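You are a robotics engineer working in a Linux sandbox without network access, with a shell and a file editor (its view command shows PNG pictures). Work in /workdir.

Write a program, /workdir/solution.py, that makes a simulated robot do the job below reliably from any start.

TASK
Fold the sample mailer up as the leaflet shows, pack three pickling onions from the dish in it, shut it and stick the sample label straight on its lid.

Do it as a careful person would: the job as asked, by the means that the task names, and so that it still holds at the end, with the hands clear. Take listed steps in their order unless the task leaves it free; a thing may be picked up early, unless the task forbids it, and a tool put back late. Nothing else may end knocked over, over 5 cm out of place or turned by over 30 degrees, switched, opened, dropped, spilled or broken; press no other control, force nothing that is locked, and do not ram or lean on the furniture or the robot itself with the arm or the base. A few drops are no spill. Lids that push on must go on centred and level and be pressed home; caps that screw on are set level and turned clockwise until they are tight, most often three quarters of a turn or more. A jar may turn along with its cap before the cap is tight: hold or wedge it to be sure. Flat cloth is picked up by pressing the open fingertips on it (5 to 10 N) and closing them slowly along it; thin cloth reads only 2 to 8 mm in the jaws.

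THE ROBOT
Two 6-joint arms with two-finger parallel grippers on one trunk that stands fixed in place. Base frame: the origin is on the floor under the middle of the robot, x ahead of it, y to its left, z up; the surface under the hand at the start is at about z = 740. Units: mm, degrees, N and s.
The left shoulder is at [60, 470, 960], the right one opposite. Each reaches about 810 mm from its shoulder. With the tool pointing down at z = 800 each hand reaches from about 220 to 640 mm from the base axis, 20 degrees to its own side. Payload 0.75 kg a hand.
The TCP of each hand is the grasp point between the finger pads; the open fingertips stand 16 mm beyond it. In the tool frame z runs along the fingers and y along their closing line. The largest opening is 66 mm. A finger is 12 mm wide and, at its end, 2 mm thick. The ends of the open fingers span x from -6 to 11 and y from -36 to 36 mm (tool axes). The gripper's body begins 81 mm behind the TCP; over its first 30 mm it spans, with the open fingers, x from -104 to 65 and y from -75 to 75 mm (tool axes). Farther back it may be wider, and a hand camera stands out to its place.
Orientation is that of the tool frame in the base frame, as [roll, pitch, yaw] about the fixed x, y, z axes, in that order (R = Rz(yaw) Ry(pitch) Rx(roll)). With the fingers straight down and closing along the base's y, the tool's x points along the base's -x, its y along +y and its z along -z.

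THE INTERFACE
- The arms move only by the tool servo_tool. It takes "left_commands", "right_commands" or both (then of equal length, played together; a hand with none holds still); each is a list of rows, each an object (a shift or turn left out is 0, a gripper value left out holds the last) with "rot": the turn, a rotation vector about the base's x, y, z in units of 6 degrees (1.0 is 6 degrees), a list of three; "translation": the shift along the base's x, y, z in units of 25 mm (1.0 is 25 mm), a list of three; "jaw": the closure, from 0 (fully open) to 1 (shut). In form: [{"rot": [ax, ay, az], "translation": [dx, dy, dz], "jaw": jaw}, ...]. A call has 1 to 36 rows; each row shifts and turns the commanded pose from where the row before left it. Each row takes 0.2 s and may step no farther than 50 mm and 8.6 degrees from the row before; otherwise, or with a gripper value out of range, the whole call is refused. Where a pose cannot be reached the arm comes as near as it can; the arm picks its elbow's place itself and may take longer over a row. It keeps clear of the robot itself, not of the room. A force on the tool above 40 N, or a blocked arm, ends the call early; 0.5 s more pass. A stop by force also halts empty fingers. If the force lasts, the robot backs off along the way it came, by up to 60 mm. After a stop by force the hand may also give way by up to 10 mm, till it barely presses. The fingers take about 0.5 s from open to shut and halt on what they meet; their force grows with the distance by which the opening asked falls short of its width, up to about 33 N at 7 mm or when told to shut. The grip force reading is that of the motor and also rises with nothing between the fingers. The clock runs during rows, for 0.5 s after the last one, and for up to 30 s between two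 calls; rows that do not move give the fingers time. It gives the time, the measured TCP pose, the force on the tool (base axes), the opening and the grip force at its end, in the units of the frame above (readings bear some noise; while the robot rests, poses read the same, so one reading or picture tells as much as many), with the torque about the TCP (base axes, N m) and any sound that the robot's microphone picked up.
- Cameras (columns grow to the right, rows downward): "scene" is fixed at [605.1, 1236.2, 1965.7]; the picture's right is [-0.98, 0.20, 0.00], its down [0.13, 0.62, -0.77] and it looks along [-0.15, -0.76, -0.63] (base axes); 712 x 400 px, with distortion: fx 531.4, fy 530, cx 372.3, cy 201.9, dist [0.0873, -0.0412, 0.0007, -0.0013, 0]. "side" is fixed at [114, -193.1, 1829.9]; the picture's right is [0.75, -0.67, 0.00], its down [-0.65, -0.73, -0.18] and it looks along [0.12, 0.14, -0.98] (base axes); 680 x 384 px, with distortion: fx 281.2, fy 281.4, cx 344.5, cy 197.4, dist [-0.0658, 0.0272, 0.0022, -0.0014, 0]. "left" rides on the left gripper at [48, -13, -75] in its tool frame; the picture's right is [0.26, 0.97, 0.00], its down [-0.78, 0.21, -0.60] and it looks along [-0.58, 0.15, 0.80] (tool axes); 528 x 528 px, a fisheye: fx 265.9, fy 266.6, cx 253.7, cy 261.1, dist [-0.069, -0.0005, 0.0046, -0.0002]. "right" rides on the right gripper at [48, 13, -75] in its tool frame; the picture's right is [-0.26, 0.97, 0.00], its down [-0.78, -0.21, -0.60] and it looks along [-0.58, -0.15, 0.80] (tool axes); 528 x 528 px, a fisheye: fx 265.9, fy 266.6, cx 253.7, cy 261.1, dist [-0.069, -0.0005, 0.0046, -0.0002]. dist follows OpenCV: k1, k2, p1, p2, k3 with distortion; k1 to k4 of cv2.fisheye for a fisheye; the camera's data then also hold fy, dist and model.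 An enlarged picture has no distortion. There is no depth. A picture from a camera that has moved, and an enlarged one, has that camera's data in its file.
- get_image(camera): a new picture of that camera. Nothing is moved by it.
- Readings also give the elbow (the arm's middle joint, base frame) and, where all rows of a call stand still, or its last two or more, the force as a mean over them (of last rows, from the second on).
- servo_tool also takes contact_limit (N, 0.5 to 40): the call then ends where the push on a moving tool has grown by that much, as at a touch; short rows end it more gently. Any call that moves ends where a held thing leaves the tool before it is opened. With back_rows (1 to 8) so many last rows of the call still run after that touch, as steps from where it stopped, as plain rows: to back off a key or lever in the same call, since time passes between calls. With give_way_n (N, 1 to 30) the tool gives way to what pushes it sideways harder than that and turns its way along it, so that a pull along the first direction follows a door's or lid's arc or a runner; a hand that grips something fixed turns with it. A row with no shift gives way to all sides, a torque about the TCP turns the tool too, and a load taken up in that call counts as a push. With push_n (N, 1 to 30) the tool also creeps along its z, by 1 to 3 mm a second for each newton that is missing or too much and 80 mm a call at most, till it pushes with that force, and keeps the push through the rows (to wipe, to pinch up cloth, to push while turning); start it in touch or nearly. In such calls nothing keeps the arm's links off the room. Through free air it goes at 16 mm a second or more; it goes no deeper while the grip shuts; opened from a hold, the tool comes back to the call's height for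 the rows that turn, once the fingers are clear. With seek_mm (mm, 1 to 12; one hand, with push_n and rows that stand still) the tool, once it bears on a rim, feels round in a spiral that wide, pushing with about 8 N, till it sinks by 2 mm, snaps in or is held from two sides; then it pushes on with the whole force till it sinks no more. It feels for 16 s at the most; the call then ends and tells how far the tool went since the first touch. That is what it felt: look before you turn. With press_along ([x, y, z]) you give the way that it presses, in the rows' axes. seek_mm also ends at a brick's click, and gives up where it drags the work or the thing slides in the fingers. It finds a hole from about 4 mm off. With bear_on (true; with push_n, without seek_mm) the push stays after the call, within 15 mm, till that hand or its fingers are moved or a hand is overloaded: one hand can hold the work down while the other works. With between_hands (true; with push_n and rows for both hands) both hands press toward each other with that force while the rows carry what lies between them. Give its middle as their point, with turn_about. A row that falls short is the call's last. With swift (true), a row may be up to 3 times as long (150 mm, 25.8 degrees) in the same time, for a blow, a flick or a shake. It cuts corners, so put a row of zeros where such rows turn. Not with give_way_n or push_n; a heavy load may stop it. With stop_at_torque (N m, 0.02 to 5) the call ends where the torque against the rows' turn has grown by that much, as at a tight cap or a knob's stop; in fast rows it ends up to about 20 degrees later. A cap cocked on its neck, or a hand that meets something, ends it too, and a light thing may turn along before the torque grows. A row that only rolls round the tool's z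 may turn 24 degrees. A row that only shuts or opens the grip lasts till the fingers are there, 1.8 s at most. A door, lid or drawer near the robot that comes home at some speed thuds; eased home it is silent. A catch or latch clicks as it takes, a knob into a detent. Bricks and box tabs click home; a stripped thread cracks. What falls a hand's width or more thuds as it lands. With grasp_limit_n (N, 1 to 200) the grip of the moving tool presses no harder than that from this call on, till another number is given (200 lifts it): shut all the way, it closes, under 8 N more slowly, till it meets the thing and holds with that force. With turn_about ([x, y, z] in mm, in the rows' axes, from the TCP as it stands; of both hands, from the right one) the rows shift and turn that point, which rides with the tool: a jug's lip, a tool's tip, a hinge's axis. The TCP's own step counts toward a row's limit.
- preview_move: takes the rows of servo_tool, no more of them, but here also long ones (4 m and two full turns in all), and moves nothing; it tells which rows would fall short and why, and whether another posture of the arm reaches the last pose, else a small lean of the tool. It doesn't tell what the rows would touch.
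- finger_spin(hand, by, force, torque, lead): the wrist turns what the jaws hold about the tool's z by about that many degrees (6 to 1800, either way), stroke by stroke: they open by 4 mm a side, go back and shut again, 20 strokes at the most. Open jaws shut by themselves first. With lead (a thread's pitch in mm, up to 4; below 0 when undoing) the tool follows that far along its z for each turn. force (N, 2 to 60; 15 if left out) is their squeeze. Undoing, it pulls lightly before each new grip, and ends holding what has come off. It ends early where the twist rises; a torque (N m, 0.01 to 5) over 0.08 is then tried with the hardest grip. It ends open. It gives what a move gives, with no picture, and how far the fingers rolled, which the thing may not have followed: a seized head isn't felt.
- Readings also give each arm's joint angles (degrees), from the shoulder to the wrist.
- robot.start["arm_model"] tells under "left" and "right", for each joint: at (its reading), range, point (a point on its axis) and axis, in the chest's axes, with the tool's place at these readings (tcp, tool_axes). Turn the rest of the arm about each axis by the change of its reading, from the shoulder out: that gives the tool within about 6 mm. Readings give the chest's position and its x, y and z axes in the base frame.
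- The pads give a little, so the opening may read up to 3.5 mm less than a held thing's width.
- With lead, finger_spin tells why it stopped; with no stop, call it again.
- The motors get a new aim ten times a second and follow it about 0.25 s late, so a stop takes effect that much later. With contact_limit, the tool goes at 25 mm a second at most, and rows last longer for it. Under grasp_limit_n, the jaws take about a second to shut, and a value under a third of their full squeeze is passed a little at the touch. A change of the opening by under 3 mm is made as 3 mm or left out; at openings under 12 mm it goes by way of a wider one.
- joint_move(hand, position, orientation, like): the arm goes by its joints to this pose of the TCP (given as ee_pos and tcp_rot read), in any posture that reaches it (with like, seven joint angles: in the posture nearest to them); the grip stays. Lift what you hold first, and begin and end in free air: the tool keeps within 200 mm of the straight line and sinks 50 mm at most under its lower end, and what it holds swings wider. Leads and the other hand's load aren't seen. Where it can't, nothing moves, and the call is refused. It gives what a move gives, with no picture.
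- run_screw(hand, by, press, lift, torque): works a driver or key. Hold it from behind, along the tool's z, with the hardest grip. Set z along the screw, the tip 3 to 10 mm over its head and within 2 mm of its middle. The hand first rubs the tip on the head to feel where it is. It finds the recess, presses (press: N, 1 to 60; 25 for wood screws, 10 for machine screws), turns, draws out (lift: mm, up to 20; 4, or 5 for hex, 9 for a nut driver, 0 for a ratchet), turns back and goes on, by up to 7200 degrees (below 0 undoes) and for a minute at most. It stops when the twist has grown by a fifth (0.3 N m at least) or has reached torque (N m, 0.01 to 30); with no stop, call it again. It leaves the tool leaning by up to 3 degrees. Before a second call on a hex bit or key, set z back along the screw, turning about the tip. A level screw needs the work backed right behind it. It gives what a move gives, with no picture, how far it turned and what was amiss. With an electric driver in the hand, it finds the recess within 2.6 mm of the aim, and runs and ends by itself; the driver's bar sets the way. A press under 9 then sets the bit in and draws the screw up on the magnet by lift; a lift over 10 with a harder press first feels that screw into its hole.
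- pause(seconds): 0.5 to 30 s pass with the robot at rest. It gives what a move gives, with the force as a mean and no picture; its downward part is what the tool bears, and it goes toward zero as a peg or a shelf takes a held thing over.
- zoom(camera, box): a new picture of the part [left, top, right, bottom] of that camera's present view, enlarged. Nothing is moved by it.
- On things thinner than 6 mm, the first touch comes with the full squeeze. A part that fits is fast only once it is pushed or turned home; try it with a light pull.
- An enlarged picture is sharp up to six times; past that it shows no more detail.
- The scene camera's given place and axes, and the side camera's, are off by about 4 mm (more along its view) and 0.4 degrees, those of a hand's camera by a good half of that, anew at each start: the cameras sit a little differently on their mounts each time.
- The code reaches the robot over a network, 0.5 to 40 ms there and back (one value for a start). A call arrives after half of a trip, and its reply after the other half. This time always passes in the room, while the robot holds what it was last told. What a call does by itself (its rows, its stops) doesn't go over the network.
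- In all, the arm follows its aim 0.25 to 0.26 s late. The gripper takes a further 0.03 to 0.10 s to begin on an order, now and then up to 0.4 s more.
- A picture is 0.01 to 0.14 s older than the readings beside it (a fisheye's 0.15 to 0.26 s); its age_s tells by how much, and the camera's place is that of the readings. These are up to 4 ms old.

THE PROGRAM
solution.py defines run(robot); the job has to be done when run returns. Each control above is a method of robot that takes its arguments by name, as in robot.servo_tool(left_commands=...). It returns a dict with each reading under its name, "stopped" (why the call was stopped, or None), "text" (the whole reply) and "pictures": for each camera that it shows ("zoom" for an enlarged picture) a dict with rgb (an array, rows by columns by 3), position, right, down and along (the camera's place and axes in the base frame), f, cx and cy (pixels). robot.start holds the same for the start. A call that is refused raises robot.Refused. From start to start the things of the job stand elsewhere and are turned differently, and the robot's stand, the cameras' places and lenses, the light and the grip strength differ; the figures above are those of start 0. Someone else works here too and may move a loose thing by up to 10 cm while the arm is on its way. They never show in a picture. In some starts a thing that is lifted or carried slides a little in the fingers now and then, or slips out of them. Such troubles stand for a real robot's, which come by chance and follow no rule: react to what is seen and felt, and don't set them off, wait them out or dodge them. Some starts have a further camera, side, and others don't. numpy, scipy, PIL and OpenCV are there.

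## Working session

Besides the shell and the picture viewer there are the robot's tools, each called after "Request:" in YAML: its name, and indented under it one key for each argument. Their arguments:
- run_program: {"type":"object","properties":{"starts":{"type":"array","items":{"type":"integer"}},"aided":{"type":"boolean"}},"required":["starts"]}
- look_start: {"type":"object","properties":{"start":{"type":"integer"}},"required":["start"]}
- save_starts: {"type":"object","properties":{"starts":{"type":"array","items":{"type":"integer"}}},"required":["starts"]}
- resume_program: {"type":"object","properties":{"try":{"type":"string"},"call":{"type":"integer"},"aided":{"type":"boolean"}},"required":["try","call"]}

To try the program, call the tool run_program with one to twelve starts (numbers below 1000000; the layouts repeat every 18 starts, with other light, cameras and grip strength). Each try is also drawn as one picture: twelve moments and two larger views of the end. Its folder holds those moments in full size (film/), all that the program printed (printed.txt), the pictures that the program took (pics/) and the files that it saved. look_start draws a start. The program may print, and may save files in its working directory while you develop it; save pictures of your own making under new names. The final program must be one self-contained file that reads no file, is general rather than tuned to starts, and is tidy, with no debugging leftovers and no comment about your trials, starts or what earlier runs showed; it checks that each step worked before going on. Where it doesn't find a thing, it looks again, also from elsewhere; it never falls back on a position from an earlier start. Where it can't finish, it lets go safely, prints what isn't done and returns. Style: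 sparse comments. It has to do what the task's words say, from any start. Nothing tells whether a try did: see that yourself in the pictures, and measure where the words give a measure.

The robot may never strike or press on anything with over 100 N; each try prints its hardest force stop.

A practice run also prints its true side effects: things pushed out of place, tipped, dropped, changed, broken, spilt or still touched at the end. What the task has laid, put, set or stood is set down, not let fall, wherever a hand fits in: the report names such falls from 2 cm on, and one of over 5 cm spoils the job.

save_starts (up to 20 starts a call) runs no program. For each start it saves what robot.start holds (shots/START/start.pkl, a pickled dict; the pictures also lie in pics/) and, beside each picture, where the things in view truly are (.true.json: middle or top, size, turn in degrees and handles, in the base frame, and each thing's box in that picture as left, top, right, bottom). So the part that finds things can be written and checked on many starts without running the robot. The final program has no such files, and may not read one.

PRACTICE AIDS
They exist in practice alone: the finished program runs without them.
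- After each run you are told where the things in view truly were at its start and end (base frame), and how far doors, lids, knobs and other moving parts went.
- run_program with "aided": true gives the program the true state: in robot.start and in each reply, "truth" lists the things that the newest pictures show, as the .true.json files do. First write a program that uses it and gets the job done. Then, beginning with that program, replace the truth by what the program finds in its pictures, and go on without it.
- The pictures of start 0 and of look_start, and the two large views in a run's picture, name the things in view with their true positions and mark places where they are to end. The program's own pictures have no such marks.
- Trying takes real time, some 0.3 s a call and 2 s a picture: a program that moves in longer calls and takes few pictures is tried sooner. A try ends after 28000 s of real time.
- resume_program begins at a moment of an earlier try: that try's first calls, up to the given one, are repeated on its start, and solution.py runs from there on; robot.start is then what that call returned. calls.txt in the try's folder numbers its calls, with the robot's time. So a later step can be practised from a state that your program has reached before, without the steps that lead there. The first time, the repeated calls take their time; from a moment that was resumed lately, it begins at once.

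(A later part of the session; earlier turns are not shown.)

```bash
cd /workdir && cat src/i_pack.py src/k_run.py
```

```text
# Flaps of the lid: a point on the crease, the way out, the hand's tilt, its start behind the lid, its push, its last opening.
TUCK = (vec(5, 109.8), vec(0, 1), 30, -20, 2.5, 22)
WING = (vec(87.3, 60), vec(1, 0), 60, -34, 1.2, 0)


class Packer(Folder):
    """The onions and the lid."""

    def onions(self, shots):
        """The onions in view: those outside the mailer, and (in its frame) those in it."""
        found = [(p, apply(inv(self.mailer.T), p)) for p in find_onions(shots, self.mailer)]
        return [p for p, q in found if np.any(np.abs(q[:2]) > (100, 60))], [q for _, q in found if np.all(np.abs(q[:2]) < (85, 50))]

    def find_dish(self, least):
        """Looks for loose onions, from further places while fewer than that many show. The dish lies along their row."""
        rig, hand = self.rig, self.hand(-1)
        for at in ((330, 330, 950), (420, 280, 960), (300, 420, 940), (330, 120, 980)):
            self.go(-1, pose(aim(-Z, -X), at), 0)
            loose = self.onions([rig.shot(name) for name in (hand.name, *rig.fixed)])[0]
            if len(loose) >= least:
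                break
        if len(loose) >= 3:
            middle = np.mean(loose[:3], 0)
            self.row = np.linalg.svd(loose[:3] - middle)[2][0]
            dish = pose(np.column_stack([self.row, np.cross(Z, self.row), Z]), (*middle[:2], TABLE))
            self.around["dish"] = apply(dish, box_points((-122, -47, 0), (122, 47, 18), 10))
        self.around["onions"] = np.reshape([p + box_points((-18, -18, -18), (18, 18, 22)) for p in loose], (-1, 3))
        log("onions", loose)
        return loose

    def grasp_pose(self, middle):
        """A hand over an onion, pitched as it will be in the mailer, with its camera on a side that the arm allows."""
        for side in (-1, 1):
            hand = self.hand(side)
            for across in (self.row, np.cross(Z, self.row)):
                for camera in sorted((np.cross(Z, across), np.cross(across, Z)), key=lambda d: d @ vec(1, side, 0)):
                    T = pose(aim(camera * sin(20) - Z * cos(20), camera), middle + 4 * Z)
                    with suppress(OutOfReach):
                        if min(hand.posture(shifted(T, up * Z))[4] for up in (0, 90)) > 15 and clearance(T, 0, BOUNDS) > 5:
                            return side, T
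        raise OutOfReach("an onion lies out of reach")

    def pick(self, middle):
        """Takes up an onion, following it if it has been moved. Tells which hand has it, and from where."""
        rig = self.rig
        for _ in range(3):
            side, T = self.grasp_pose(middle)
            hand = self.hand(side)
            self.go(side, shifted(T, 75 * Z), 0.1, 100)
            near = self.onions([rig.shot(hand.name)])[0]
            if not near:
                raise Moved("an onion has been moved")
            middle, last = min(near, key=lambda p: np.linalg.norm(p - middle)), middle
            log("onion", last, middle, [t['centre'] for t in rig.robot.get_image(camera=hand.name).get('truth', []) if t['name'] == 'pickling onion'])
            if np.linalg.norm(middle - last) < 20:
                break
        T = shifted(T, middle - last)
        rig.fly({hand: [shifted(T, -40 * T[:3, 2])]}, within=1.5)
        rig.move({hand: [T]}, speed=10)
        rig.move({hand: [(T, 1)] * 8}, grasp_limit_n=8)
        log("grip", hand.width, rig.reply['left_grasp_force'], (hand.T - T)[:3, 3])
        rig.move({hand: [shifted(T, 80 * Z)]}, speed=16)
        if not self.has_onion(side):
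            raise Failed("an onion was missed")
        return side, T

    def has_onion(self, side):
        return 28 < self.hand(side).width < 56

    def set_down(self, side, T):
        rig, hand = self.rig, self.hand(side)
        rig.fly({hand: [shifted(T, 12 * Z)]}, speed=12, within=2)
        rig.move({hand: [T]}, speed=4)
        rep(self, 'set %s' % (hand.T - T)[:3, 3])
        rig.move({hand: [(hand.aimed, 1 - min(hand.width + 11, 66) / 66)] * 4}, grasp_limit_n=200)
        rig.move({hand: [shifted(T, 85 * Z)]}, speed=12)

    def put(self, side, u, v):
        """Sets the onion in a hand on the mailer's floor."""
        for _ in range(3):
            back = turn(X, np.interp(v, (-22, 20), (8, 24))) @ lean(-side * u / 4.5)
            T = self.tool(side, vec(side * u, v, 29) - 16 * back, back, Y)
            self.go(side, shifted(T, 85 * Z), 1, 105)
            if self.look() < 6:
                break
        if not self.has_onion(side):
            raise Failed("an onion slipped")
        self.set_down(side, T)

    def count(self, expected):
        """Looks into the mailer, from further places while fewer onions show than are expected."""
        shots = []
        for u, tilt in ((15, 10), (50, 5), (-25, 20)):
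            self.go(-1, self.tool(-1, vec(u, -20, 120), turn(X, 25) @ lean(tilt), Y), 0, 130)
            shots.append(self.rig.shot("left"))
            self.packed = self.onions(shots)[1]
            log("packed", self.packed)
            if len(self.packed) >= expected:
                break

    def on_lid(self, side, u, s, n, tilt, gap, finger=False):
        """Jaws across the lid; s runs up from its hinge and n out of its inner face. finger: the tip on that side is meant."""
        F = panel_frames(self.mailer.angles)["lid"]
        back, camera = F[:3, :3] @ vec(sin(tilt), cos(tilt), 0), F[:3, :3] @ vec(-cos(tilt), sin(tilt), 0)
        return self.tool(side, apply(F, (u, 121.4 + s, n)), back, camera, F[:3, 2] if finger else None, gap), 1 - gap / 66

    def over_wing(self, side):
        """Open jaws on either side of a wing: clear of it, and at the lid."""
        n = 27 * sin(self.angle("wing" + suffix(side)))
        return self.on_lid(side, 170, 100, n, 75, 66), self.on_lid(side, 56, 72, n, 75, 66)

    def hold_lid(self, side):
        hand, (clear, near) = self.hand(side), self.over_wing(side)
        self.go(side, *clear)
        self.confirm()
        self.rig.fly({hand: [near]}, speed=15, within=1.5)
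        self.rig.move({hand: [self.on_lid(side, 56, 72, 0, 75, 0)] * 4}, grasp_limit_n=200)

    def flap_path(self, side, flap, further=0):
        """One finger sweeps a flap of the lid round to its inner face while the other passes behind the lid."""
        hinge, out, tilt, behind, force, _ = flap
        steps = ((60, behind - 2, 0), (38, behind, 0), (41, 10, 1), (37, 32, 1), (26 + further / 3, 42 + further, 0.8),
                 (8 + further / 3, 46 + further, 0.4), (-14 + further / 3, 42 + further / 2, 0), (-30, 31, 0))
        return [(*self.on_lid(side, *hinge + d * out, n, tilt, 66, True), self.along(side, -force * push * Y)) for d, n, push in steps]

    def crease_flap(self, side, flap, further):
        """Tells if it ends with the flap squeezed toward the lid. further allows for the mailer giving way to a stiff crease."""
        rig, hand, holder, path = self.rig, self.hand(side), self.hand(-side), self.flap_path(side, flap, further)
        hinge, out, tilt, _, _, gap = flap
        self.go(side, *path[0][:2])
        rig.fly({hand: [path[1]]}, speed=15)
        for T, jaw, push in path[2:]:
            self.work({hand: [(T, jaw, push)], holder: [(holder.aimed, None, -push)]}, speed=6)
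            rep(self, 'swept %s %s' % tuple(self.mailer.T[:3, :3].T @ (h.T - h.aimed)[:3, 3] for h in rig.hands), 'wingL', 'wingR', 'tuck', 'lid')
            if np.linalg.norm(difference(hand.T, hand.aimed)[:3]) > 16:
                away = [(*self.on_lid(side, *hinge + d * out, 30, tilt, 66, True), np.zeros(3)) for d in (20, 75)]
                self.work({hand: away, holder: [(holder.aimed, None, np.zeros(3))]}, speed=8)
                log("JAM")
                return False
        steps = (-2, 52), (2, 38), (gap / 2 + 2, gap + 12), *[(gap / 2, gap)] * 4
        self.work({hand: [self.on_lid(side, *hinge - 36 * out, n, tilt, g) for n, g in steps]}, speed=4, grasp_limit_n=15)
        rep(self, 'squeezed %.1f' % hand.width, 'wingL', 'wingR', 'tuck', 'lid', 'back')
        return True

    def leave_flap(self, side, flap):
        hand, (hinge, out, tilt, *_) = self.hand(side), flap
        back = [step[:2] for step in self.flap_path(side, flap)[:3:-1]] + [self.on_lid(side, *hinge + 75 * out, 36, tilt, 66, True)]
        self.rig.move({hand: [(hand.aimed, 0)] * 2 + back}, speed=8, grasp_limit_n=200)
        rep(self, 'left', 'wingL', 'wingR', 'tuck', 'lid', 'back')

    def fold_wing(self, side):
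        """Ends with the wing pinched flat on the lid, which the jaws feel as two layers of card."""
        name = "wing" + suffix(side)
        for _ in range(3):
            if self.crease_flap(side, WING, 8 if self.angle(name) < 12 else 0):
                if 4.5 < self.hand(side).width < 12:
                    return self.expect(**{name: 170})
                self.leave_flap(side, WING)
            self.look(**{name: (-40, 110)})
        raise Failed("a wing of the lid won't fold")

    def crease_lid(self):
        """One hand holds the lid while the other folds the tuck flap and its own wing; then they swap."""
        side = 1 if self.angle("wingL") < max(45, self.angle("wingR")) else -1
        self.hold_lid(-side)
        for further in (9, 14, 3):
            if self.angle("tuck") > 60:
                break
            if self.crease_flap(side, TUCK, further):
                self.leave_flap(side, TUCK)
                self.expect(tuck=78)
            self.look(tuck=(0, 110))
        if self.angle("tuck") < 55:
            raise Failed("the tuck flap won't fold")
        self.fold_wing(side)
        clear, near = self.over_wing(-side)
        self.rig.move({self.hand(-side): [near] * 3 + [clear]}, speed=12)
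        self.fold_wing(-side)
        self.expect(wingR=95, wingL=95)
        self.leave_flap(-side, WING)
        self.leave_flap(side, WING)

    def corner_pose(self, lid, tuck, s, r=28):
        """One fingertip on the lid, s from its hinge, and the other on the tuck flap."""
        frames = panel_frames({**self.mailer.angles, "lid": lid, "tuck": tuck})
        rear, front = apply(frames["lid"], (15, 121.4 + s, -2)), apply(frames["tuck"], (15, 231.2 + r, -2))
        gap = np.linalg.norm(rear - front)
        back = np.cross(X, rear - front) / gap * cos(20) + X * sin(20)
        return self.tool(1, (rear + front) / 2, back, X), 1 - gap / 66

    def shut(self):
        """Pinches the tuck flap in toward the lid, swings both down till the flap is behind the front wall, and presses the lid home."""
        rig, hand, lid = self.rig, self.hand(1), self.angle("lid")
        N = ('lid', 'tuck', 'back', 'front', 'wingL', 'wingR')

        def on_top(a, pitch, gap):
            at = apply(panel_frames({**self.mailer.angles, "lid": a})["lid"], (15, 205, -2))
            return self.tool(1, at, turn(X, pitch) @ lean(20), X, Y, gap), 1 - gap / 66

        steps = [(a, self.corner_pose(a, t, s)) for a, t, s in
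                 ((lid, 118, 96), (15, 120, 94), (30, 122, 91), (45, 128, 88), (54, 136, 86), (60, 138, 85), (66, 134, 84)) if lid <= a < 67]
        steps += [(p[0], on_top(*p)) for p in ((68, 30, 44), (72, 20, 60), (82, 10, 66), (91, 5, 66), (95, 5, 66)) if p[0] >= min(lid, 82)]
        T, jaw = steps[0][1]
        out = self.along(1, turn(X, lid) @ Z if lid < 67 else Z)
        self.go(1, shifted(T, 60 * out), min(jaw, 1 - 56 / 66), 200)
        self.confirm()
        rig.fly({hand: [shifted(T, 30 * out)]}, within=1.5)
        self.work({hand: [shifted(T, 15 * out), (T, min(jaw, 1 - 44 / 66))]}, speed=5)
        rep(self, 'down', *N)
        for a, step in steps:
            self.work({hand: [step] * 2}, speed=4, spin=4)
            rep(self, 'arc %d %s' % (a, self.mailer.T[:3, :3].T @ (hand.T - hand.aimed)[:3, 3]), *N)
            if np.linalg.norm(difference(hand.T, hand.aimed)[:3]) > 25:
                raise Failed("the lid is blocked")
            self.expect(lid=min(a, 90))
        self.rise([hand], 190)
        self.expect(tuck=90)


EAR = 82


class Job(Labeller):
    """The steps in their order, each repeated till it is seen to have worked."""

    def __init__(self, rig, mailer):
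        super().__init__(rig, mailer)
        self.row, self.packed, self.label, self.smooth = X, [], None, False

    def back_off(self):
        """Both hands let go and draw back along their fingers till these are clear of the card."""
        card = self.mailer.points()
        for hand in self.rig.hands:
            jaw, T = max(0, 1 - (hand.width + 16) / 66), hand.T
            ways = [shifted(T, 10 * Z - far * T[:3, 2]) for far in (30, 50, 70, 90, 110)]
            with suppress(OutOfReach):
                self.rig.move({hand: [(T, jaw, np.zeros(3))] * 3}, grasp_limit_n=200)
                for way in ways:
                    self.rig.move({hand: [way]}, speed=10)
                    if clearance(way, jaw, card) > 12:
                        break

    def withdraw(self, trouble=None, **ranges):
        """Takes both hands clear; after a mishap they first back off and look."""
        for _ in range(3):
            try:
                if trouble:
                    self.back_off()
                    self.look(**ranges)
                elif pushing := [-hand.side for hand in self.rig.hands if hand.push.any()]:
                    self.lift_off(*pushing)
                return self.park(1, -1)
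            except Failed as error:
                trouble = error
                log("TROUBLE in withdraw", error, trace())
        raise trouble

    def attempt(self, step, done, enough=None, tries=3, **ranges):
        """Runs a step and looks, with the creases that it works on anywhere in their ranges."""
        moved = 0
        while tries and not done():
            trouble = None
            mark(self, step)
            try:
                step()
            except Failed as error:
                trouble = error
                log("TROUBLE", error, trace())
            self.withdraw(trouble, **ranges)
            self.look(**ranges)
            self.slack = 0.3 if isinstance(trouble, OutOfReach) else 1.0
            moved += isinstance(trouble, Moved)
            tries -= not isinstance(trouble, Moved) or moved > 3
        if not (enough or done)():
            raise Failed(trouble or "it did not hold")

    def survey(self):
        if len(self.find_dish(3)) < 3:
            raise Failed("three onions are not to be seen")
        self.find_label()
        self.park(1, -1)
        self.look()

    def raise_back(self):
        self.bring("back")
        if self.angle("back") < 30:
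            self.lift_back()
        self.pin_strip()
        self.crease_back(False)

    def raise_front(self):
        self.bring("front")
        if self.angle("front") < 40:
            self.lift_front()
        else:
            self.pin_base()
            self.straddle_front()
        self.crease_front()

    def square_back(self):
        self.bring("front")
        self.pin_strip()
        self.crease_back(True)

    def ears(self, side):
        self.bring("ears" + suffix(side))
        self.steady(-side)
        for end, name in ((-1, "frontear"), (1, "backear")):
            if (angle := self.angle(name + suffix(side))) < EAR:
                self.ear(side, end, 3 if angle < 50 else 5)

    def side_wall(self, side):
        if side < 0:
            self.bring("sideL", 1 if self.angle("outerL") < 15 else 5)
            self.steady(1)
        else:
            self.carry(-1, self.lane("sideR")[0])
            self.rig.move({self.hand(-1): [(self.hand(-1).aimed, 1, -14 * Z)] * 2}, grasp_limit_n=200)
            self.look()
        if self.angle("outer" + suffix(side)) < 15:
            self.loosen(side)
        if side < 0:
            self.right_up()
        self.roll(side)
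        if side > 0:
            self.park(1)
            self.slide(-1, self.lane("box")[0])
            self.let_go(-1)

    def fold(self):
        at_least = lambda least, *names: lambda: self.angle(*names) >= least
        self.attempt(self.raise_back, at_least(52, "back"), back=(0, 90), backearL=(-30, 0), backearR=(-30, 0))
        self.attempt(self.raise_front, at_least(85, "front"), at_least(78, "front"), 4,
                     front=(0, 100), back=(30, 90), frontearL=(-40, 0), frontearR=(-40, 10))
        self.attempt(self.square_back, at_least(85, "back"), at_least(78, "back"),
                     back=(40, 100), backearL=(-40, 0), backearR=(-40, 0), wingR=(-5, 10))
        walls = {"front": (60, 95), "back": (60, 95)}
        for side in (-1, 1):
            names = [end + "ear" + suffix(side) for end in ("front", "back")]
            self.attempt(partial(self.ears, side), at_least(EAR, *names), at_least(74, *names), **walls, **dict.fromkeys(names, (0, 100)))
        for side in (-1, 1):
            outer, top, inner = (name + suffix(side) for name in ("outer", "top", "inner"))
            self.attempt(partial(self.side_wall, side), lambda: side in self.clicked and self.angle(outer) > 72, tries=4,
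                         **walls, **{outer: (0, 95), inner: (0, 110), top: (0, 90)})
            self.fasten(*walls, outer, top, inner, "frontear" + suffix(side), "backear" + suffix(side))

    def pack_one(self):
        self.bring("box")
        loose = self.find_dish(3 - len(self.packed))
        if loose:
            u, v = max(((-46, 20), (46, 20), (0, -8), (0, 20), (-46, -18), (46, -18)),
                       key=lambda spot: min([np.linalg.norm(p[:2] - spot) for p in self.packed] + [54]))
            side, origin = self.pick(min(loose, key=lambda p: p[1]))
            try:
                self.put(side, u, v)
            except Failed:
                if self.has_onion(side):
                    self.go(side, shifted(origin, 80 * Z), 1, 105)
                    self.set_down(side, origin)
                raise
        self.count(len(self.packed) + 1)

    def pack(self):
        self.attempt(self.pack_one, lambda: len(self.packed) >= 3, tries=7)

    def fold_flaps(self):
        self.bring("box")
        self.crease_lid()

    def lower_lid(self):
        self.bring("shut", 1.5)
        self.shut()

    def close(self):
        flaps = ("wingL", "wingR", "tuck")
        self.attempt(self.fold_flaps, lambda: self.angle(*flaps) > 50, lid=(-10, 40), **dict.fromkeys(flaps, (-30, 110)))
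        self.attempt(self.lower_lid, lambda: self.angle("lid") > 85, lambda: self.angle("lid") > 80, lid=(0, 95))
        self.fasten("lid", *flaps)

    def place_label(self):
        self.bring("shut", 1.5)
        self.take_label()
        self.lay_label()
        self.park(1, -1, height=120)
        self.look()
        self.label = self.label_on_lid()

    def press_label(self):
        self.bring("shut", 1.5)
        self.smooth_label(*self.label[:2])
        self.smooth = True

    def stick(self):
        self.attempt(self.place_label, lambda: self.label is not None, tries=4)
        self.attempt(self.press_label, lambda: self.smooth)


def run(robot):
    rig = Rig(robot)
    job, todo = Job(rig, None), ["folding the mailer", "packing the onions", "shutting the lid", "sticking on the label"]
    begin(job)
    try:
        job.mailer = calibrate(rig)
        job.survey()
        for stage in (job.fold, job.pack, job.close, job.stick):
            stage()
            todo.pop(0)
    except (Failed, robot.Refused) as error:
        log("GAVE UP", error, trace())
        print(f"Not done: {', '.join(todo)} ({error}).")
        with suppress(Failed, robot.Refused):
            if job.mailer:
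                job.withdraw(error)
    finish(job)
```

```bash
cd /workdir && cat src/h_fold.py
```

```text
def suffix(side):
    return "R" if side > 0 else "L"


def arc(a, r):
    """A point at that angle and distance from a side wall's foot."""
    return 98.3 + r * cos(a), 1.5 + r * sin(a)


class Folder(Bench):
    """The folds of the leaflet. Creases spring back by nearly half, so each is bent well past square."""

    def __init__(self, rig, mailer):
        super().__init__(rig, mailer)
        self.pressed, self.rolled, self.clicked = {}, set(), set()

    def steady(self, side):
        """Holds the mailer by its base, between the raised walls."""
        self.hold(side, (39, -5), lean(23, -15), vec(0.5, 1, 0), height=90)

    def pin_base(self, gap=6):
        """Holds the base near the back wall, where the front wall won't reach."""
        self.hold(-1, (-28, 30), lean(28), vec(0.1, 1, 0), height=90, gap=gap)

    def pin_strip(self):
        """Holds the mailer by its flat left strip, clear of the walls that fold over the base."""
        self.hold(-1, (189, 8), lean(25, 17), facing(25, 17, 90), height=100)

    def wall_pose(self, end, a, r, u, roll, heading=0.0, tilt=58.0, force=0.0, gap=66.0, side=1):
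        """A hand's lower finger outside the back (end 1) or front wall, at an angle and a distance from its foot."""
        flip, out, inward = vec(1, end, 1), vec(0, cos(a), sin(a)), vec(0, -sin(a), cos(a))
        T = self.tool(side, flip * (vec(u, 56.5, 1.5) + r * out - 2 * inward), flip * lean(tilt, heading),
                      vec(0, -cos(roll), -end * sin(roll)), flip * vec(0, sin(roll), -cos(roll)), gap)
        return T, 1 - gap / 66, self.along(side, force * flip * inward)

    def bear(self, name, at, radius, rest):
        """Presses a wall down till the finger has truly come to its angle: further, if the wall came to rest short before."""
        hand = self.hand(1)
        angle = self.pressed[name] + (88 - rest) / 0.7 if name in self.pressed else 154
        for a in range(150, 180, 3):
            stopped = self.rig.move({hand: [at(a)]}, speed=4)
            self.pressed[name] = a + np.degrees((hand.T - hand.aimed)[:3, 3] @ unit(at(a)[2]) / radius)
            log("   touch bear", a, self.pressed[name], np.linalg.norm(hand.force))
            if stopped or self.pressed[name] > angle - 1 or np.linalg.norm(hand.force) > 30:
                break
        log("bear", a, self.pressed[name], np.linalg.norm(hand.force))

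    def lift_back(self):
        """Bends the lid's right wing off the table, slips a finger under it, and raises lid and back wall."""
        rig, hand, at = self.rig, self.hand(1), partial(self.wall_pose, 1)
        self.travel({hand: (self.tool(1, vec(150, 60, 70), lean(10)), 0)})
        if self.angle("wingR") < 4.5:
            self.hold(-1, (30, 180), lean(35), force=14)
            for v in (187, 184, 190):
                self.scoop(1, (87.3, v), (1, 0), 55.2, 30, 4.5)
                self.look(wingR=(0, 20))
                if self.angle("wingR") > 4.5:
                    break
            self.lift_off(-1)
        self.hold(-1, (51, -12), lean(46, -15), facing(46, -15, 12))
        self.go(1, at(3, 130, 160, 0)[0], 0)
        rig.move({hand: [at(1.5, 130, 150, 0), at(1.5, 130, 130, 0), at(4, 130, 110, 0)]}, speed=6)
        rig.move({hand: [at(12, 128, 95, 10), at(25, 125, 82, 25), at(45, 120, 75, 45, 5), at(70, 115, 70, 70, 10),
                         at(98, 110, 70, 90, 12), at(110, 102, 70, 94, 14, 57, 1)]}, speed=6, spin=4)
        rep(self, 'first', 'back', 'lid', 'wingL', 'wingR')
        self.expect(back=48)
        rig.move({hand: [at(70, 115, 70, 70, 10), at(40, 120, 70, 50, 5)]}, speed=8)
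        rig.fly({hand: [at(38, 115, 175, 50, 5)]}, speed=15)
        self.look(back=(0, 70))
        if self.angle("back") < 30:
            raise Failed("the finger missed the lid")
        self.lift_off(-1)

    def behind_back(self, u, side=1):
        a = self.mailer.angles["back"] - 14
        return self.wall_pose(1, a, 108, u, a + 10, 8, side=side)

    def straddle_back(self, side):
        """Brings a hand's fingers to either side of the lid."""
        self.go(side, self.behind_back(180, side)[0], 0, 100)
        self.rig.fly({self.hand(side): [self.behind_back(70, side)]}, speed=15)

    def crease_back(self, hard):
        """Turns the back wall over toward the base, and presses it if it is to stand upright."""
        rig, hand, at, rest = self.rig, self.hand(1), partial(self.wall_pose, 1), self.angle("back")
        self.straddle_back(1)
        over = [at(95, 96, 70, 90, 12), at(120, 84, 72, 100, 25, 52, 1), at(140 if hard else 130, 73, 76, 106, 33, 47, 2)]
        self.expect(back=130)
        rig.move({hand: over}, speed=6, spin=4)
        if hard:
            self.bear("back", lambda a: at(a, 68, 76, 106, 35, 46, 5), 68, rest)
        rep(self, 'over', 'wingR', 'backearR', 'lid', 'back')
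        self.expect(**{"back": 85, "backearL": -20, "backearR": -20} if hard else {"back": 60})
        rig.move({hand: [(T, 0, np.zeros(3)) for T, _, _ in over[::-1]] + [self.behind_back(u) for u in (70, 180)]}, speed=10)

    def rock(self):
        """Tips the mailer back by its lid, which lifts all of its front off the table. Tells the way back."""
        rig, hand = self.rig, self.hand(-1)

        def at(a):
            return self.tool(-1, vec(55, 50.5 + 130 * cos(a), 1.5 + 130 * sin(a)), lean(40, -50), facing(40, -50, -90))

        first = self.mailer.angles["back"]
        self.go(-1, at(first + 9), 1, 120)
        self.confirm()
        a = first - 16
        for _ in range(5):
            rig.move({hand: [at(a)]}, speed=5)
            self.expect(back=a - 4)
            self.look(back=(a - 14, first), tilt=(0, 28))
            if 12.5 < self.mailer.angles["tilt"] < 21:
                return [at(a + 12), at(first + 12)]
            a = max(a + self.mailer.angles["tilt"] - 17, 25)
        raise Failed("the mailer won't tip back")

    def lift_front(self):
        """Slips a finger under the tipped front wall, presses the base back down and raises the wall."""
        rig, hand, at = self.rig, self.hand(1), partial(self.wall_pose, -1)
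        release = self.rock()
        self.go(1, at(18, 56, 156, 3, 0, 62)[0], 0)
        rig.move({hand: [at(20, 48, 110, 8, 0, 66), at(22, 45, 78, 14, 0, 66)]}, speed=10)
        rep(self, 'under', 'front', 'back')
        rig.move({self.hand(-1): release}, speed=8)
        rep(self, 'released', 'front', 'back')
        self.expect(back=self.mailer.angles["back"] + self.mailer.angles["tilt"], tilt=0)
        self.pin_base(20)
        rep(self, 'pressed', 'front', 'back', 'frontearR')
        self.look(front=(0, 40), frontearR=(0, 40), back=(45, 80))
        rig.move({hand: [at(30, 46, 76, 28, 0, 65), at(45, 48, 74, 45, 5, 62)]}, speed=5, spin=4)

    def straddle_front(self):
        at, a = partial(self.wall_pose, -1), min(self.mailer.angles["front"] - 18, 62)
        self.go(1, at(a, 85, 72, a + 14, 5)[0], 0, 110)
        self.rig.fly({self.hand(1): [at(a, 50, 72, a + 14, 5)]}, speed=12)

    def crease_front(self):
        """Turns the front wall, which the right hand straddles, over onto the base and presses it."""
        rig, hand, at, rest = self.rig, self.hand(1), partial(self.wall_pose, -1), self.angle("front")
        over = [at(70, 50, 72, 72, 10), at(95, 50, 72, 88, 12), at(120, 51, 72, 84, 16, 54, 1, 50), at(140, 52, 72, 78, 18, 49, 3, 40)]
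        self.expect(front=145)
        rig.move({hand: over}, speed=5, spin=4)
        self.bear("front", lambda a: at(a, 53, 72, 76, 18, 48, 5, 40), 53, rest)
        rep(self, 'over', 'front', 'back', 'frontearR')
        self.expect(front=83, frontearL=-18, frontearR=-18)
        rig.move({hand: [(T, jaw, np.zeros(3)) for T, jaw, _ in over[:0:-1]] + [at(66, r, 72, 80, 5) for r in (50, 90)]}, speed=10)

    def ear(self, side, end, force):
        """end is 1 at the back wall and -1 at the front wall."""
        rig, hand, wall = self.rig, self.hand(side), "back" if end > 0 else "front"
        name = wall + "ear" + suffix(side)

        def at(a, r, w, force=0.0):
            out, inward = vec(cos(a), -end * sin(a), 0), vec(-sin(a), -end * cos(a), 0)
            tip = vec(95, end * 58.5, w) + r * out - (3 + 6 * abs(cos(a))) * inward
            tilt, heading = np.interp(a, (-50, -20, 30, 60), (55, 50, 50, 46)), np.interp(a, (30, 110), (-10, -17 - 7 * end))
            T = self.tool(side, tip, lean(tilt, heading), facing(tilt, heading, 0))
            return T, 1, self.along(side, force * (inward - 0.3 * Z))

        first = -50 if self.angle(name) < 40 else min(self.angle(name), 80) - 26
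        self.go(side, at(first, 50, 70)[0], 1, height=70)
        rig.fly({hand: [at(first, 44, 41)[0]]})
        self.expect(**{name: 130})
        path = [at(a, r, w, 0.02 * a) for a, r, w in ((0, 42, 37), (30, 42, 31), (55, 40, 19), (80, 38, 13), (105, 38, 11), (130, 38, 11))
                if a > first]
        rig.move({hand: path + [at(153 + 6 * end + force, 38, 11, force)]}, speed=6)
        rig.wait(1)
        rep(self, name, name, 'front', 'back')
        self.expect(**{name: 87, wall: min(self.angle(wall), 77)})
        rig.move({hand: [at(a, r, w) for a, r, w in ((125, 40, 12), (100, 42, 16), (70, 48, 25), (45, 57, 42), (35, 62, 70))]}, speed=10)
        self.look()

    def right_up(self):
        """Folding the ears leaves the walls leaning out; a nudge by the left hand brings them back to where they were creased."""
        rig, hand = self.rig, self.hand(-1)

        def front(a):
            return self.tool(-1, vec(62, -65 - 52 * cos(a), 52 * sin(a)), lean(20, -40)), 1

        aims = {"front": 88, "back": 88.5}
        for _ in range(3):
            short = [name for name, least in (("front", 85), ("back", 86)) if self.angle(name) < least]
            if "front" in short:
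                clear = self.angle("front") - 16
                self.go(-1, *front(clear), 100)
                rig.move({hand: [front(aims["front"])] * 2}, speed=4)
                rep(self, 'nudged %.0f' % aims['front'], 'front', 'back')
                rig.move({hand: [front(clear)]}, speed=8)
            if "back" in short:
                self.straddle_back(-1)
                rig.move({hand: [self.wall_pose(1, aims["back"], 100, 70, 90, 12, side=-1)] * 2}, speed=6, spin=4)
                rep(self, 'nudged %.0f' % aims['back'], 'front', 'back')
                rig.move({hand: [self.behind_back(u, -1) for u in (70, 180)]}, speed=10)
            if short:
                self.expect(**dict.fromkeys(short, 86))
                self.look(front=(70, 95), back=(70, 95))
            for name in short:
                aims[name] += np.clip(87.5 - self.angle(name), 0, 4)

    def roll_pose(self, side, u, w, tilt, gap, pitch=0.0, inward=0.0, down=0.0):
        """The tip of the finger that is nearer the mailer's middle; the jaws lie across a side wall."""
        T = self.tool(side, vec(u, pitch / 3 - 5, w), turn(X, pitch) @ lean(tilt), -Y, -X, gap)
        return T, 1 - gap / 66, self.along(side, -vec(inward, 0, down))

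    def loosen(self, side):
        """Bends a side strip off the table and sweeps it upright once."""
        rig, hand, s = self.rig, self.hand(side), suffix(side)
        for v in (0, -5, 5, 0):
            self.scoop(side, (166.6, v), (1, 0), 67.7, 66, 4.5, height=75)
            self.look(**{"inner" + s: (0, 50), "top" + s: (0, 30)})
            if self.mailer.angles["inner" + s] + self.mailer.angles["top" + s] > 15:
                break
        else:
            raise Failed("a side wall won't come off the table")

        def ramp(u, w, tilt, force=0):
            return self.tool(side, vec(u, 0, w), lean(tilt), -Y, X), 0, self.along(side, -force * X)

        rig.fly({hand: [ramp(238, 55, 12), ramp(232, 14, 16)]})
        rig.move({hand: [ramp(207, 14, 28, 1)] + [ramp(*arc(a, 100), 28, 1) for a in range(15, 91, 15)]}, speed=6)
        rep(self, 'swept', 'outer' + s, 'top' + s, 'inner' + s)
        rig.move({hand: [ramp(*p) for p in ((*arc(70, 106), 25), (170, 95, 20), (200, 140, 15), (235, 140, 15))]}, speed=14)
        self.look(**{"outer" + s: (0, 50), "inner" + s: (10, 60)}, front=(60, 95), back=(60, 95))

    def strip_path(self, side, *points):
        return {self.hand(side): [self.roll_pose(side, *p) for p in points]}

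    def raise_strip(self, side):
        """Stands a loosened strip up against the ears and breaks its top over them."""
        rig, hand, path, s = self.rig, self.hand(side), partial(self.strip_path, side), suffix(side)
        N = ('outer' + s, 'top' + s, 'inner' + s, 'front', 'back')
        self.go(side, *self.roll_pose(side, 225, 130, 25, 30)[:2], 110)
        rig.fly(path((215, 62, 38, 30), (195, 52, 38, 30), (*arc(28, 88), 38, 30)), within=1.5)
        rep(self, 'out', *N)
        rig.move(path((*arc(40, 74), 38, 30, 0, 1), (*arc(60, 74), 38, 45, 0, 1), (*arc(80, 74), 33, 58, 0, 2),
                      (97, 75, 30, 58, 0, 3)), speed=4, spin=4)
        rep(self, 'up', *N)
        # Pressing close to the inner crease makes the top crease give instead; too close, and neither gives.
        for inward in np.arange(3) * 3 + (2 if side > 0 else 0):
            for u, w, *rest in ((93, 74, 30, 58, 0, 3, 2), (90, 71, 30, 58, 0, 3, 4), (88, 67, 28, 58, 5, 2, 5),
                                (87, 63, 25, 58, 10, 1, 5), (86, 58, 20, 58, 16, 0, 4)):
                rig.move(path(*[(u - inward, w, *rest)] * 2), speed=3, spin=4)
                rep(self, '   brk %s' % (self.mailer.T[:3, :3].T @ (hand.T - hand.aimed)[:3, 3]), *N)
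                if (hand.T - hand.aimed)[2, 3] > max(7.5, 70.5 - w):
                    break
            else:
                rep(self, 'break', *N)
                return self.work(path((76, 50, 14, 50, 22), (60, 34, 13, 48, 26)), speed=4, spin=4)
            rig.move(path((95 - inward, 79, 30, 58, 0, 2), (91 - inward, 77, 30, 58, 0, 3)), speed=4, spin=4)
        raise Failed("the top of a side wall won't bend")

    def stand_roll(self, side):
        """The outer finger stands a rolled wall up, if it has sprung open."""
        path = partial(self.strip_path, side)
        self.go(side, *self.roll_pose(side, 112, 115, 55, 66)[:2], 100)
        self.rig.fly(path((110, 92, 55, 66)))
        self.rig.move(path((68, 92, 55, 66, 0, 1), (80, 80, 57, 42, 0, 1)), speed=6)

    def press_ridge(self, side):
        """The face of the inner finger presses the top of a rolled wall flat."""
        rig, hand, path, s = self.rig, self.hand(side), partial(self.strip_path, side), suffix(side)
        N = ('outer' + s, 'top' + s, 'inner' + s, 'front', 'back')
        self.stand_roll(side)
        rig.move(path((84, 70, 58, 36, 0, 1, 2)), speed=6)
        rep(self, 'up', *N)
        for w, down in ((66, 6), (64, 11), (63, 15)):
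            rig.move(path(*[(83, w, 58, 36, 0, 1, down)] * 2), speed=3)
            if np.linalg.norm(hand.force) > 24:
                break
        rep(self, 'ridge %s' % hand.force, *N)
        rig.move(path((83, 80, 58, 50), (105, 120, 50, 60)), speed=10)

    def tuck_in(self, side):
        """Pinches the inner wall against the outer one and drags it down, so that its tabs drop into their slots."""
        rig, hand, path, s = self.rig, self.hand(side), partial(self.strip_path, side), suffix(side)
        N = ('outer' + s, 'top' + s, 'inner' + s, 'front', 'back')
        self.work(path((58, 20, 12, 46, 26)), speed=4, spin=4)
        rep(self, 'wide', *N)
        self.work(path(*[(u, 20, 8, gap, 26) for u, gap in ((64, 38), (64, 38), (73, 29), (73, 29), (80, 21), (80, 21))]))
        rep(self, 'pinch %.0f' % hand.width, *N)
        for grip in (20, 200, 200):
            if 9.6 < hand.width < 32:
                rig.move(path(*[(92, 22, 4, 0, 26)] * 6), grasp_limit_n=grip)
                rep(self, 'pinch %.1f g%.0f' % (hand.width, rig.reply[hand.name + '_grasp_force']), *N)
        if not 6 < hand.width < 32:
            self.rolled.discard(side)
            raise Failed("a side wall has not rolled over")
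        self.rolled.add(side)
        for w in (21, 17, 13, 10):
            if hand.width > 15 or rig.clicks > 1 or np.linalg.norm(hand.force) > 29:
                break
            rig.move(path(*[(92, w, 4, 0, 26, 0, 12)] * 2), speed=3, grasp_limit_n=20)
            rep(self, 'drag %.1f %s %s' % (hand.width, hand.force, self.mailer.T[:3, :3].T @ (hand.T - hand.aimed)[:3, 3]), *N)
        w = hand.T[2, 3] - self.roll_pose(side, 92, 0, 4, 0, 26)[0][2, 3]
        rig.move(path(*[(88, w, 4, 14, 26)] * 3, *[(82, 18, 6, 26, 26)] * 2), grasp_limit_n=200)
        rep(self, 'eased %.0f' % hand.width, *N)

    def roll(self, side):
        """Rolls a loosened strip over the ears till its tabs click home."""
        rig, path, s = self.rig, partial(self.strip_path, side), suffix(side)
        N = ('outer' + s, 'top' + s, 'inner' + s, 'front', 'back')
        rig.clicks = 0
        if side in self.rolled:
            self.stand_roll(side)
            self.work(path((70, 72, 42, 42, 10, 1), (62, 58, 24, 42, 22, 1), (59, 38, 13, 43, 26)), speed=4, spin=4)
        else:
            self.raise_strip(side)
        for _ in range(3):
            if rig.clicks < 2:
                self.tuck_in(side)
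        rig.move(path((78, 30, 8, 36, 26), (78, 60, 12, 40, 26), (86, 115, 15, 40, 26)), speed=12)
        rep(self, 'off', *N)
        self.expect(**{"outer" + s: 50, "top" + s: 55, "inner" + s: 55})
        if rig.clicks:
            self.clicked.add(side)
            self.expect(**{"outer" + s: 90, "top" + s: 90, "inner" + s: 90})
            self.press_ridge(side)

    def handle(self, side, w, gap):
        """A hand at its finished side wall or, once a wing stands over that, at the front wall."""
        if self.angle("wing" + suffix(side)) < 45:
            return self.roll_pose(side, 94 - gap / 2, w, 0, gap, 26)[:2]
        return self.tool(side, vec(45, -56.5 - (w - 30) / 3, w + 18), turn(X, 20) @ Z, X), 1 - gap / 66

    def carry(self, side, place):
        """Pinches a wall and slides the mailer to a place."""
        rig, hand = self.rig, self.hand(side)
        self.go(side, *self.handle(side, 90, 40), 110)
        self.confirm()
        rig.fly({hand: [self.handle(side, 30, 40)]}, within=1.5)
        rig.move({hand: [self.handle(side, 30, 4)] * 5}, grasp_limit_n=15)
        self.slide(side, place)

    def slide(self, side, place):
        self.mailer.place = place
        self.rig.fly({self.hand(side): [self.handle(side, 30, 4)]}, speed=15, within=1.5)

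    def let_go(self, side):
        rig, hand = self.rig, self.hand(side)
        rig.move({hand: [(hand.aimed, None, np.zeros(3))] + [self.handle(side, 30, 40)] * 3}, grasp_limit_n=200)
        rig.fly({hand: [self.handle(side, 95, 40)]})
```

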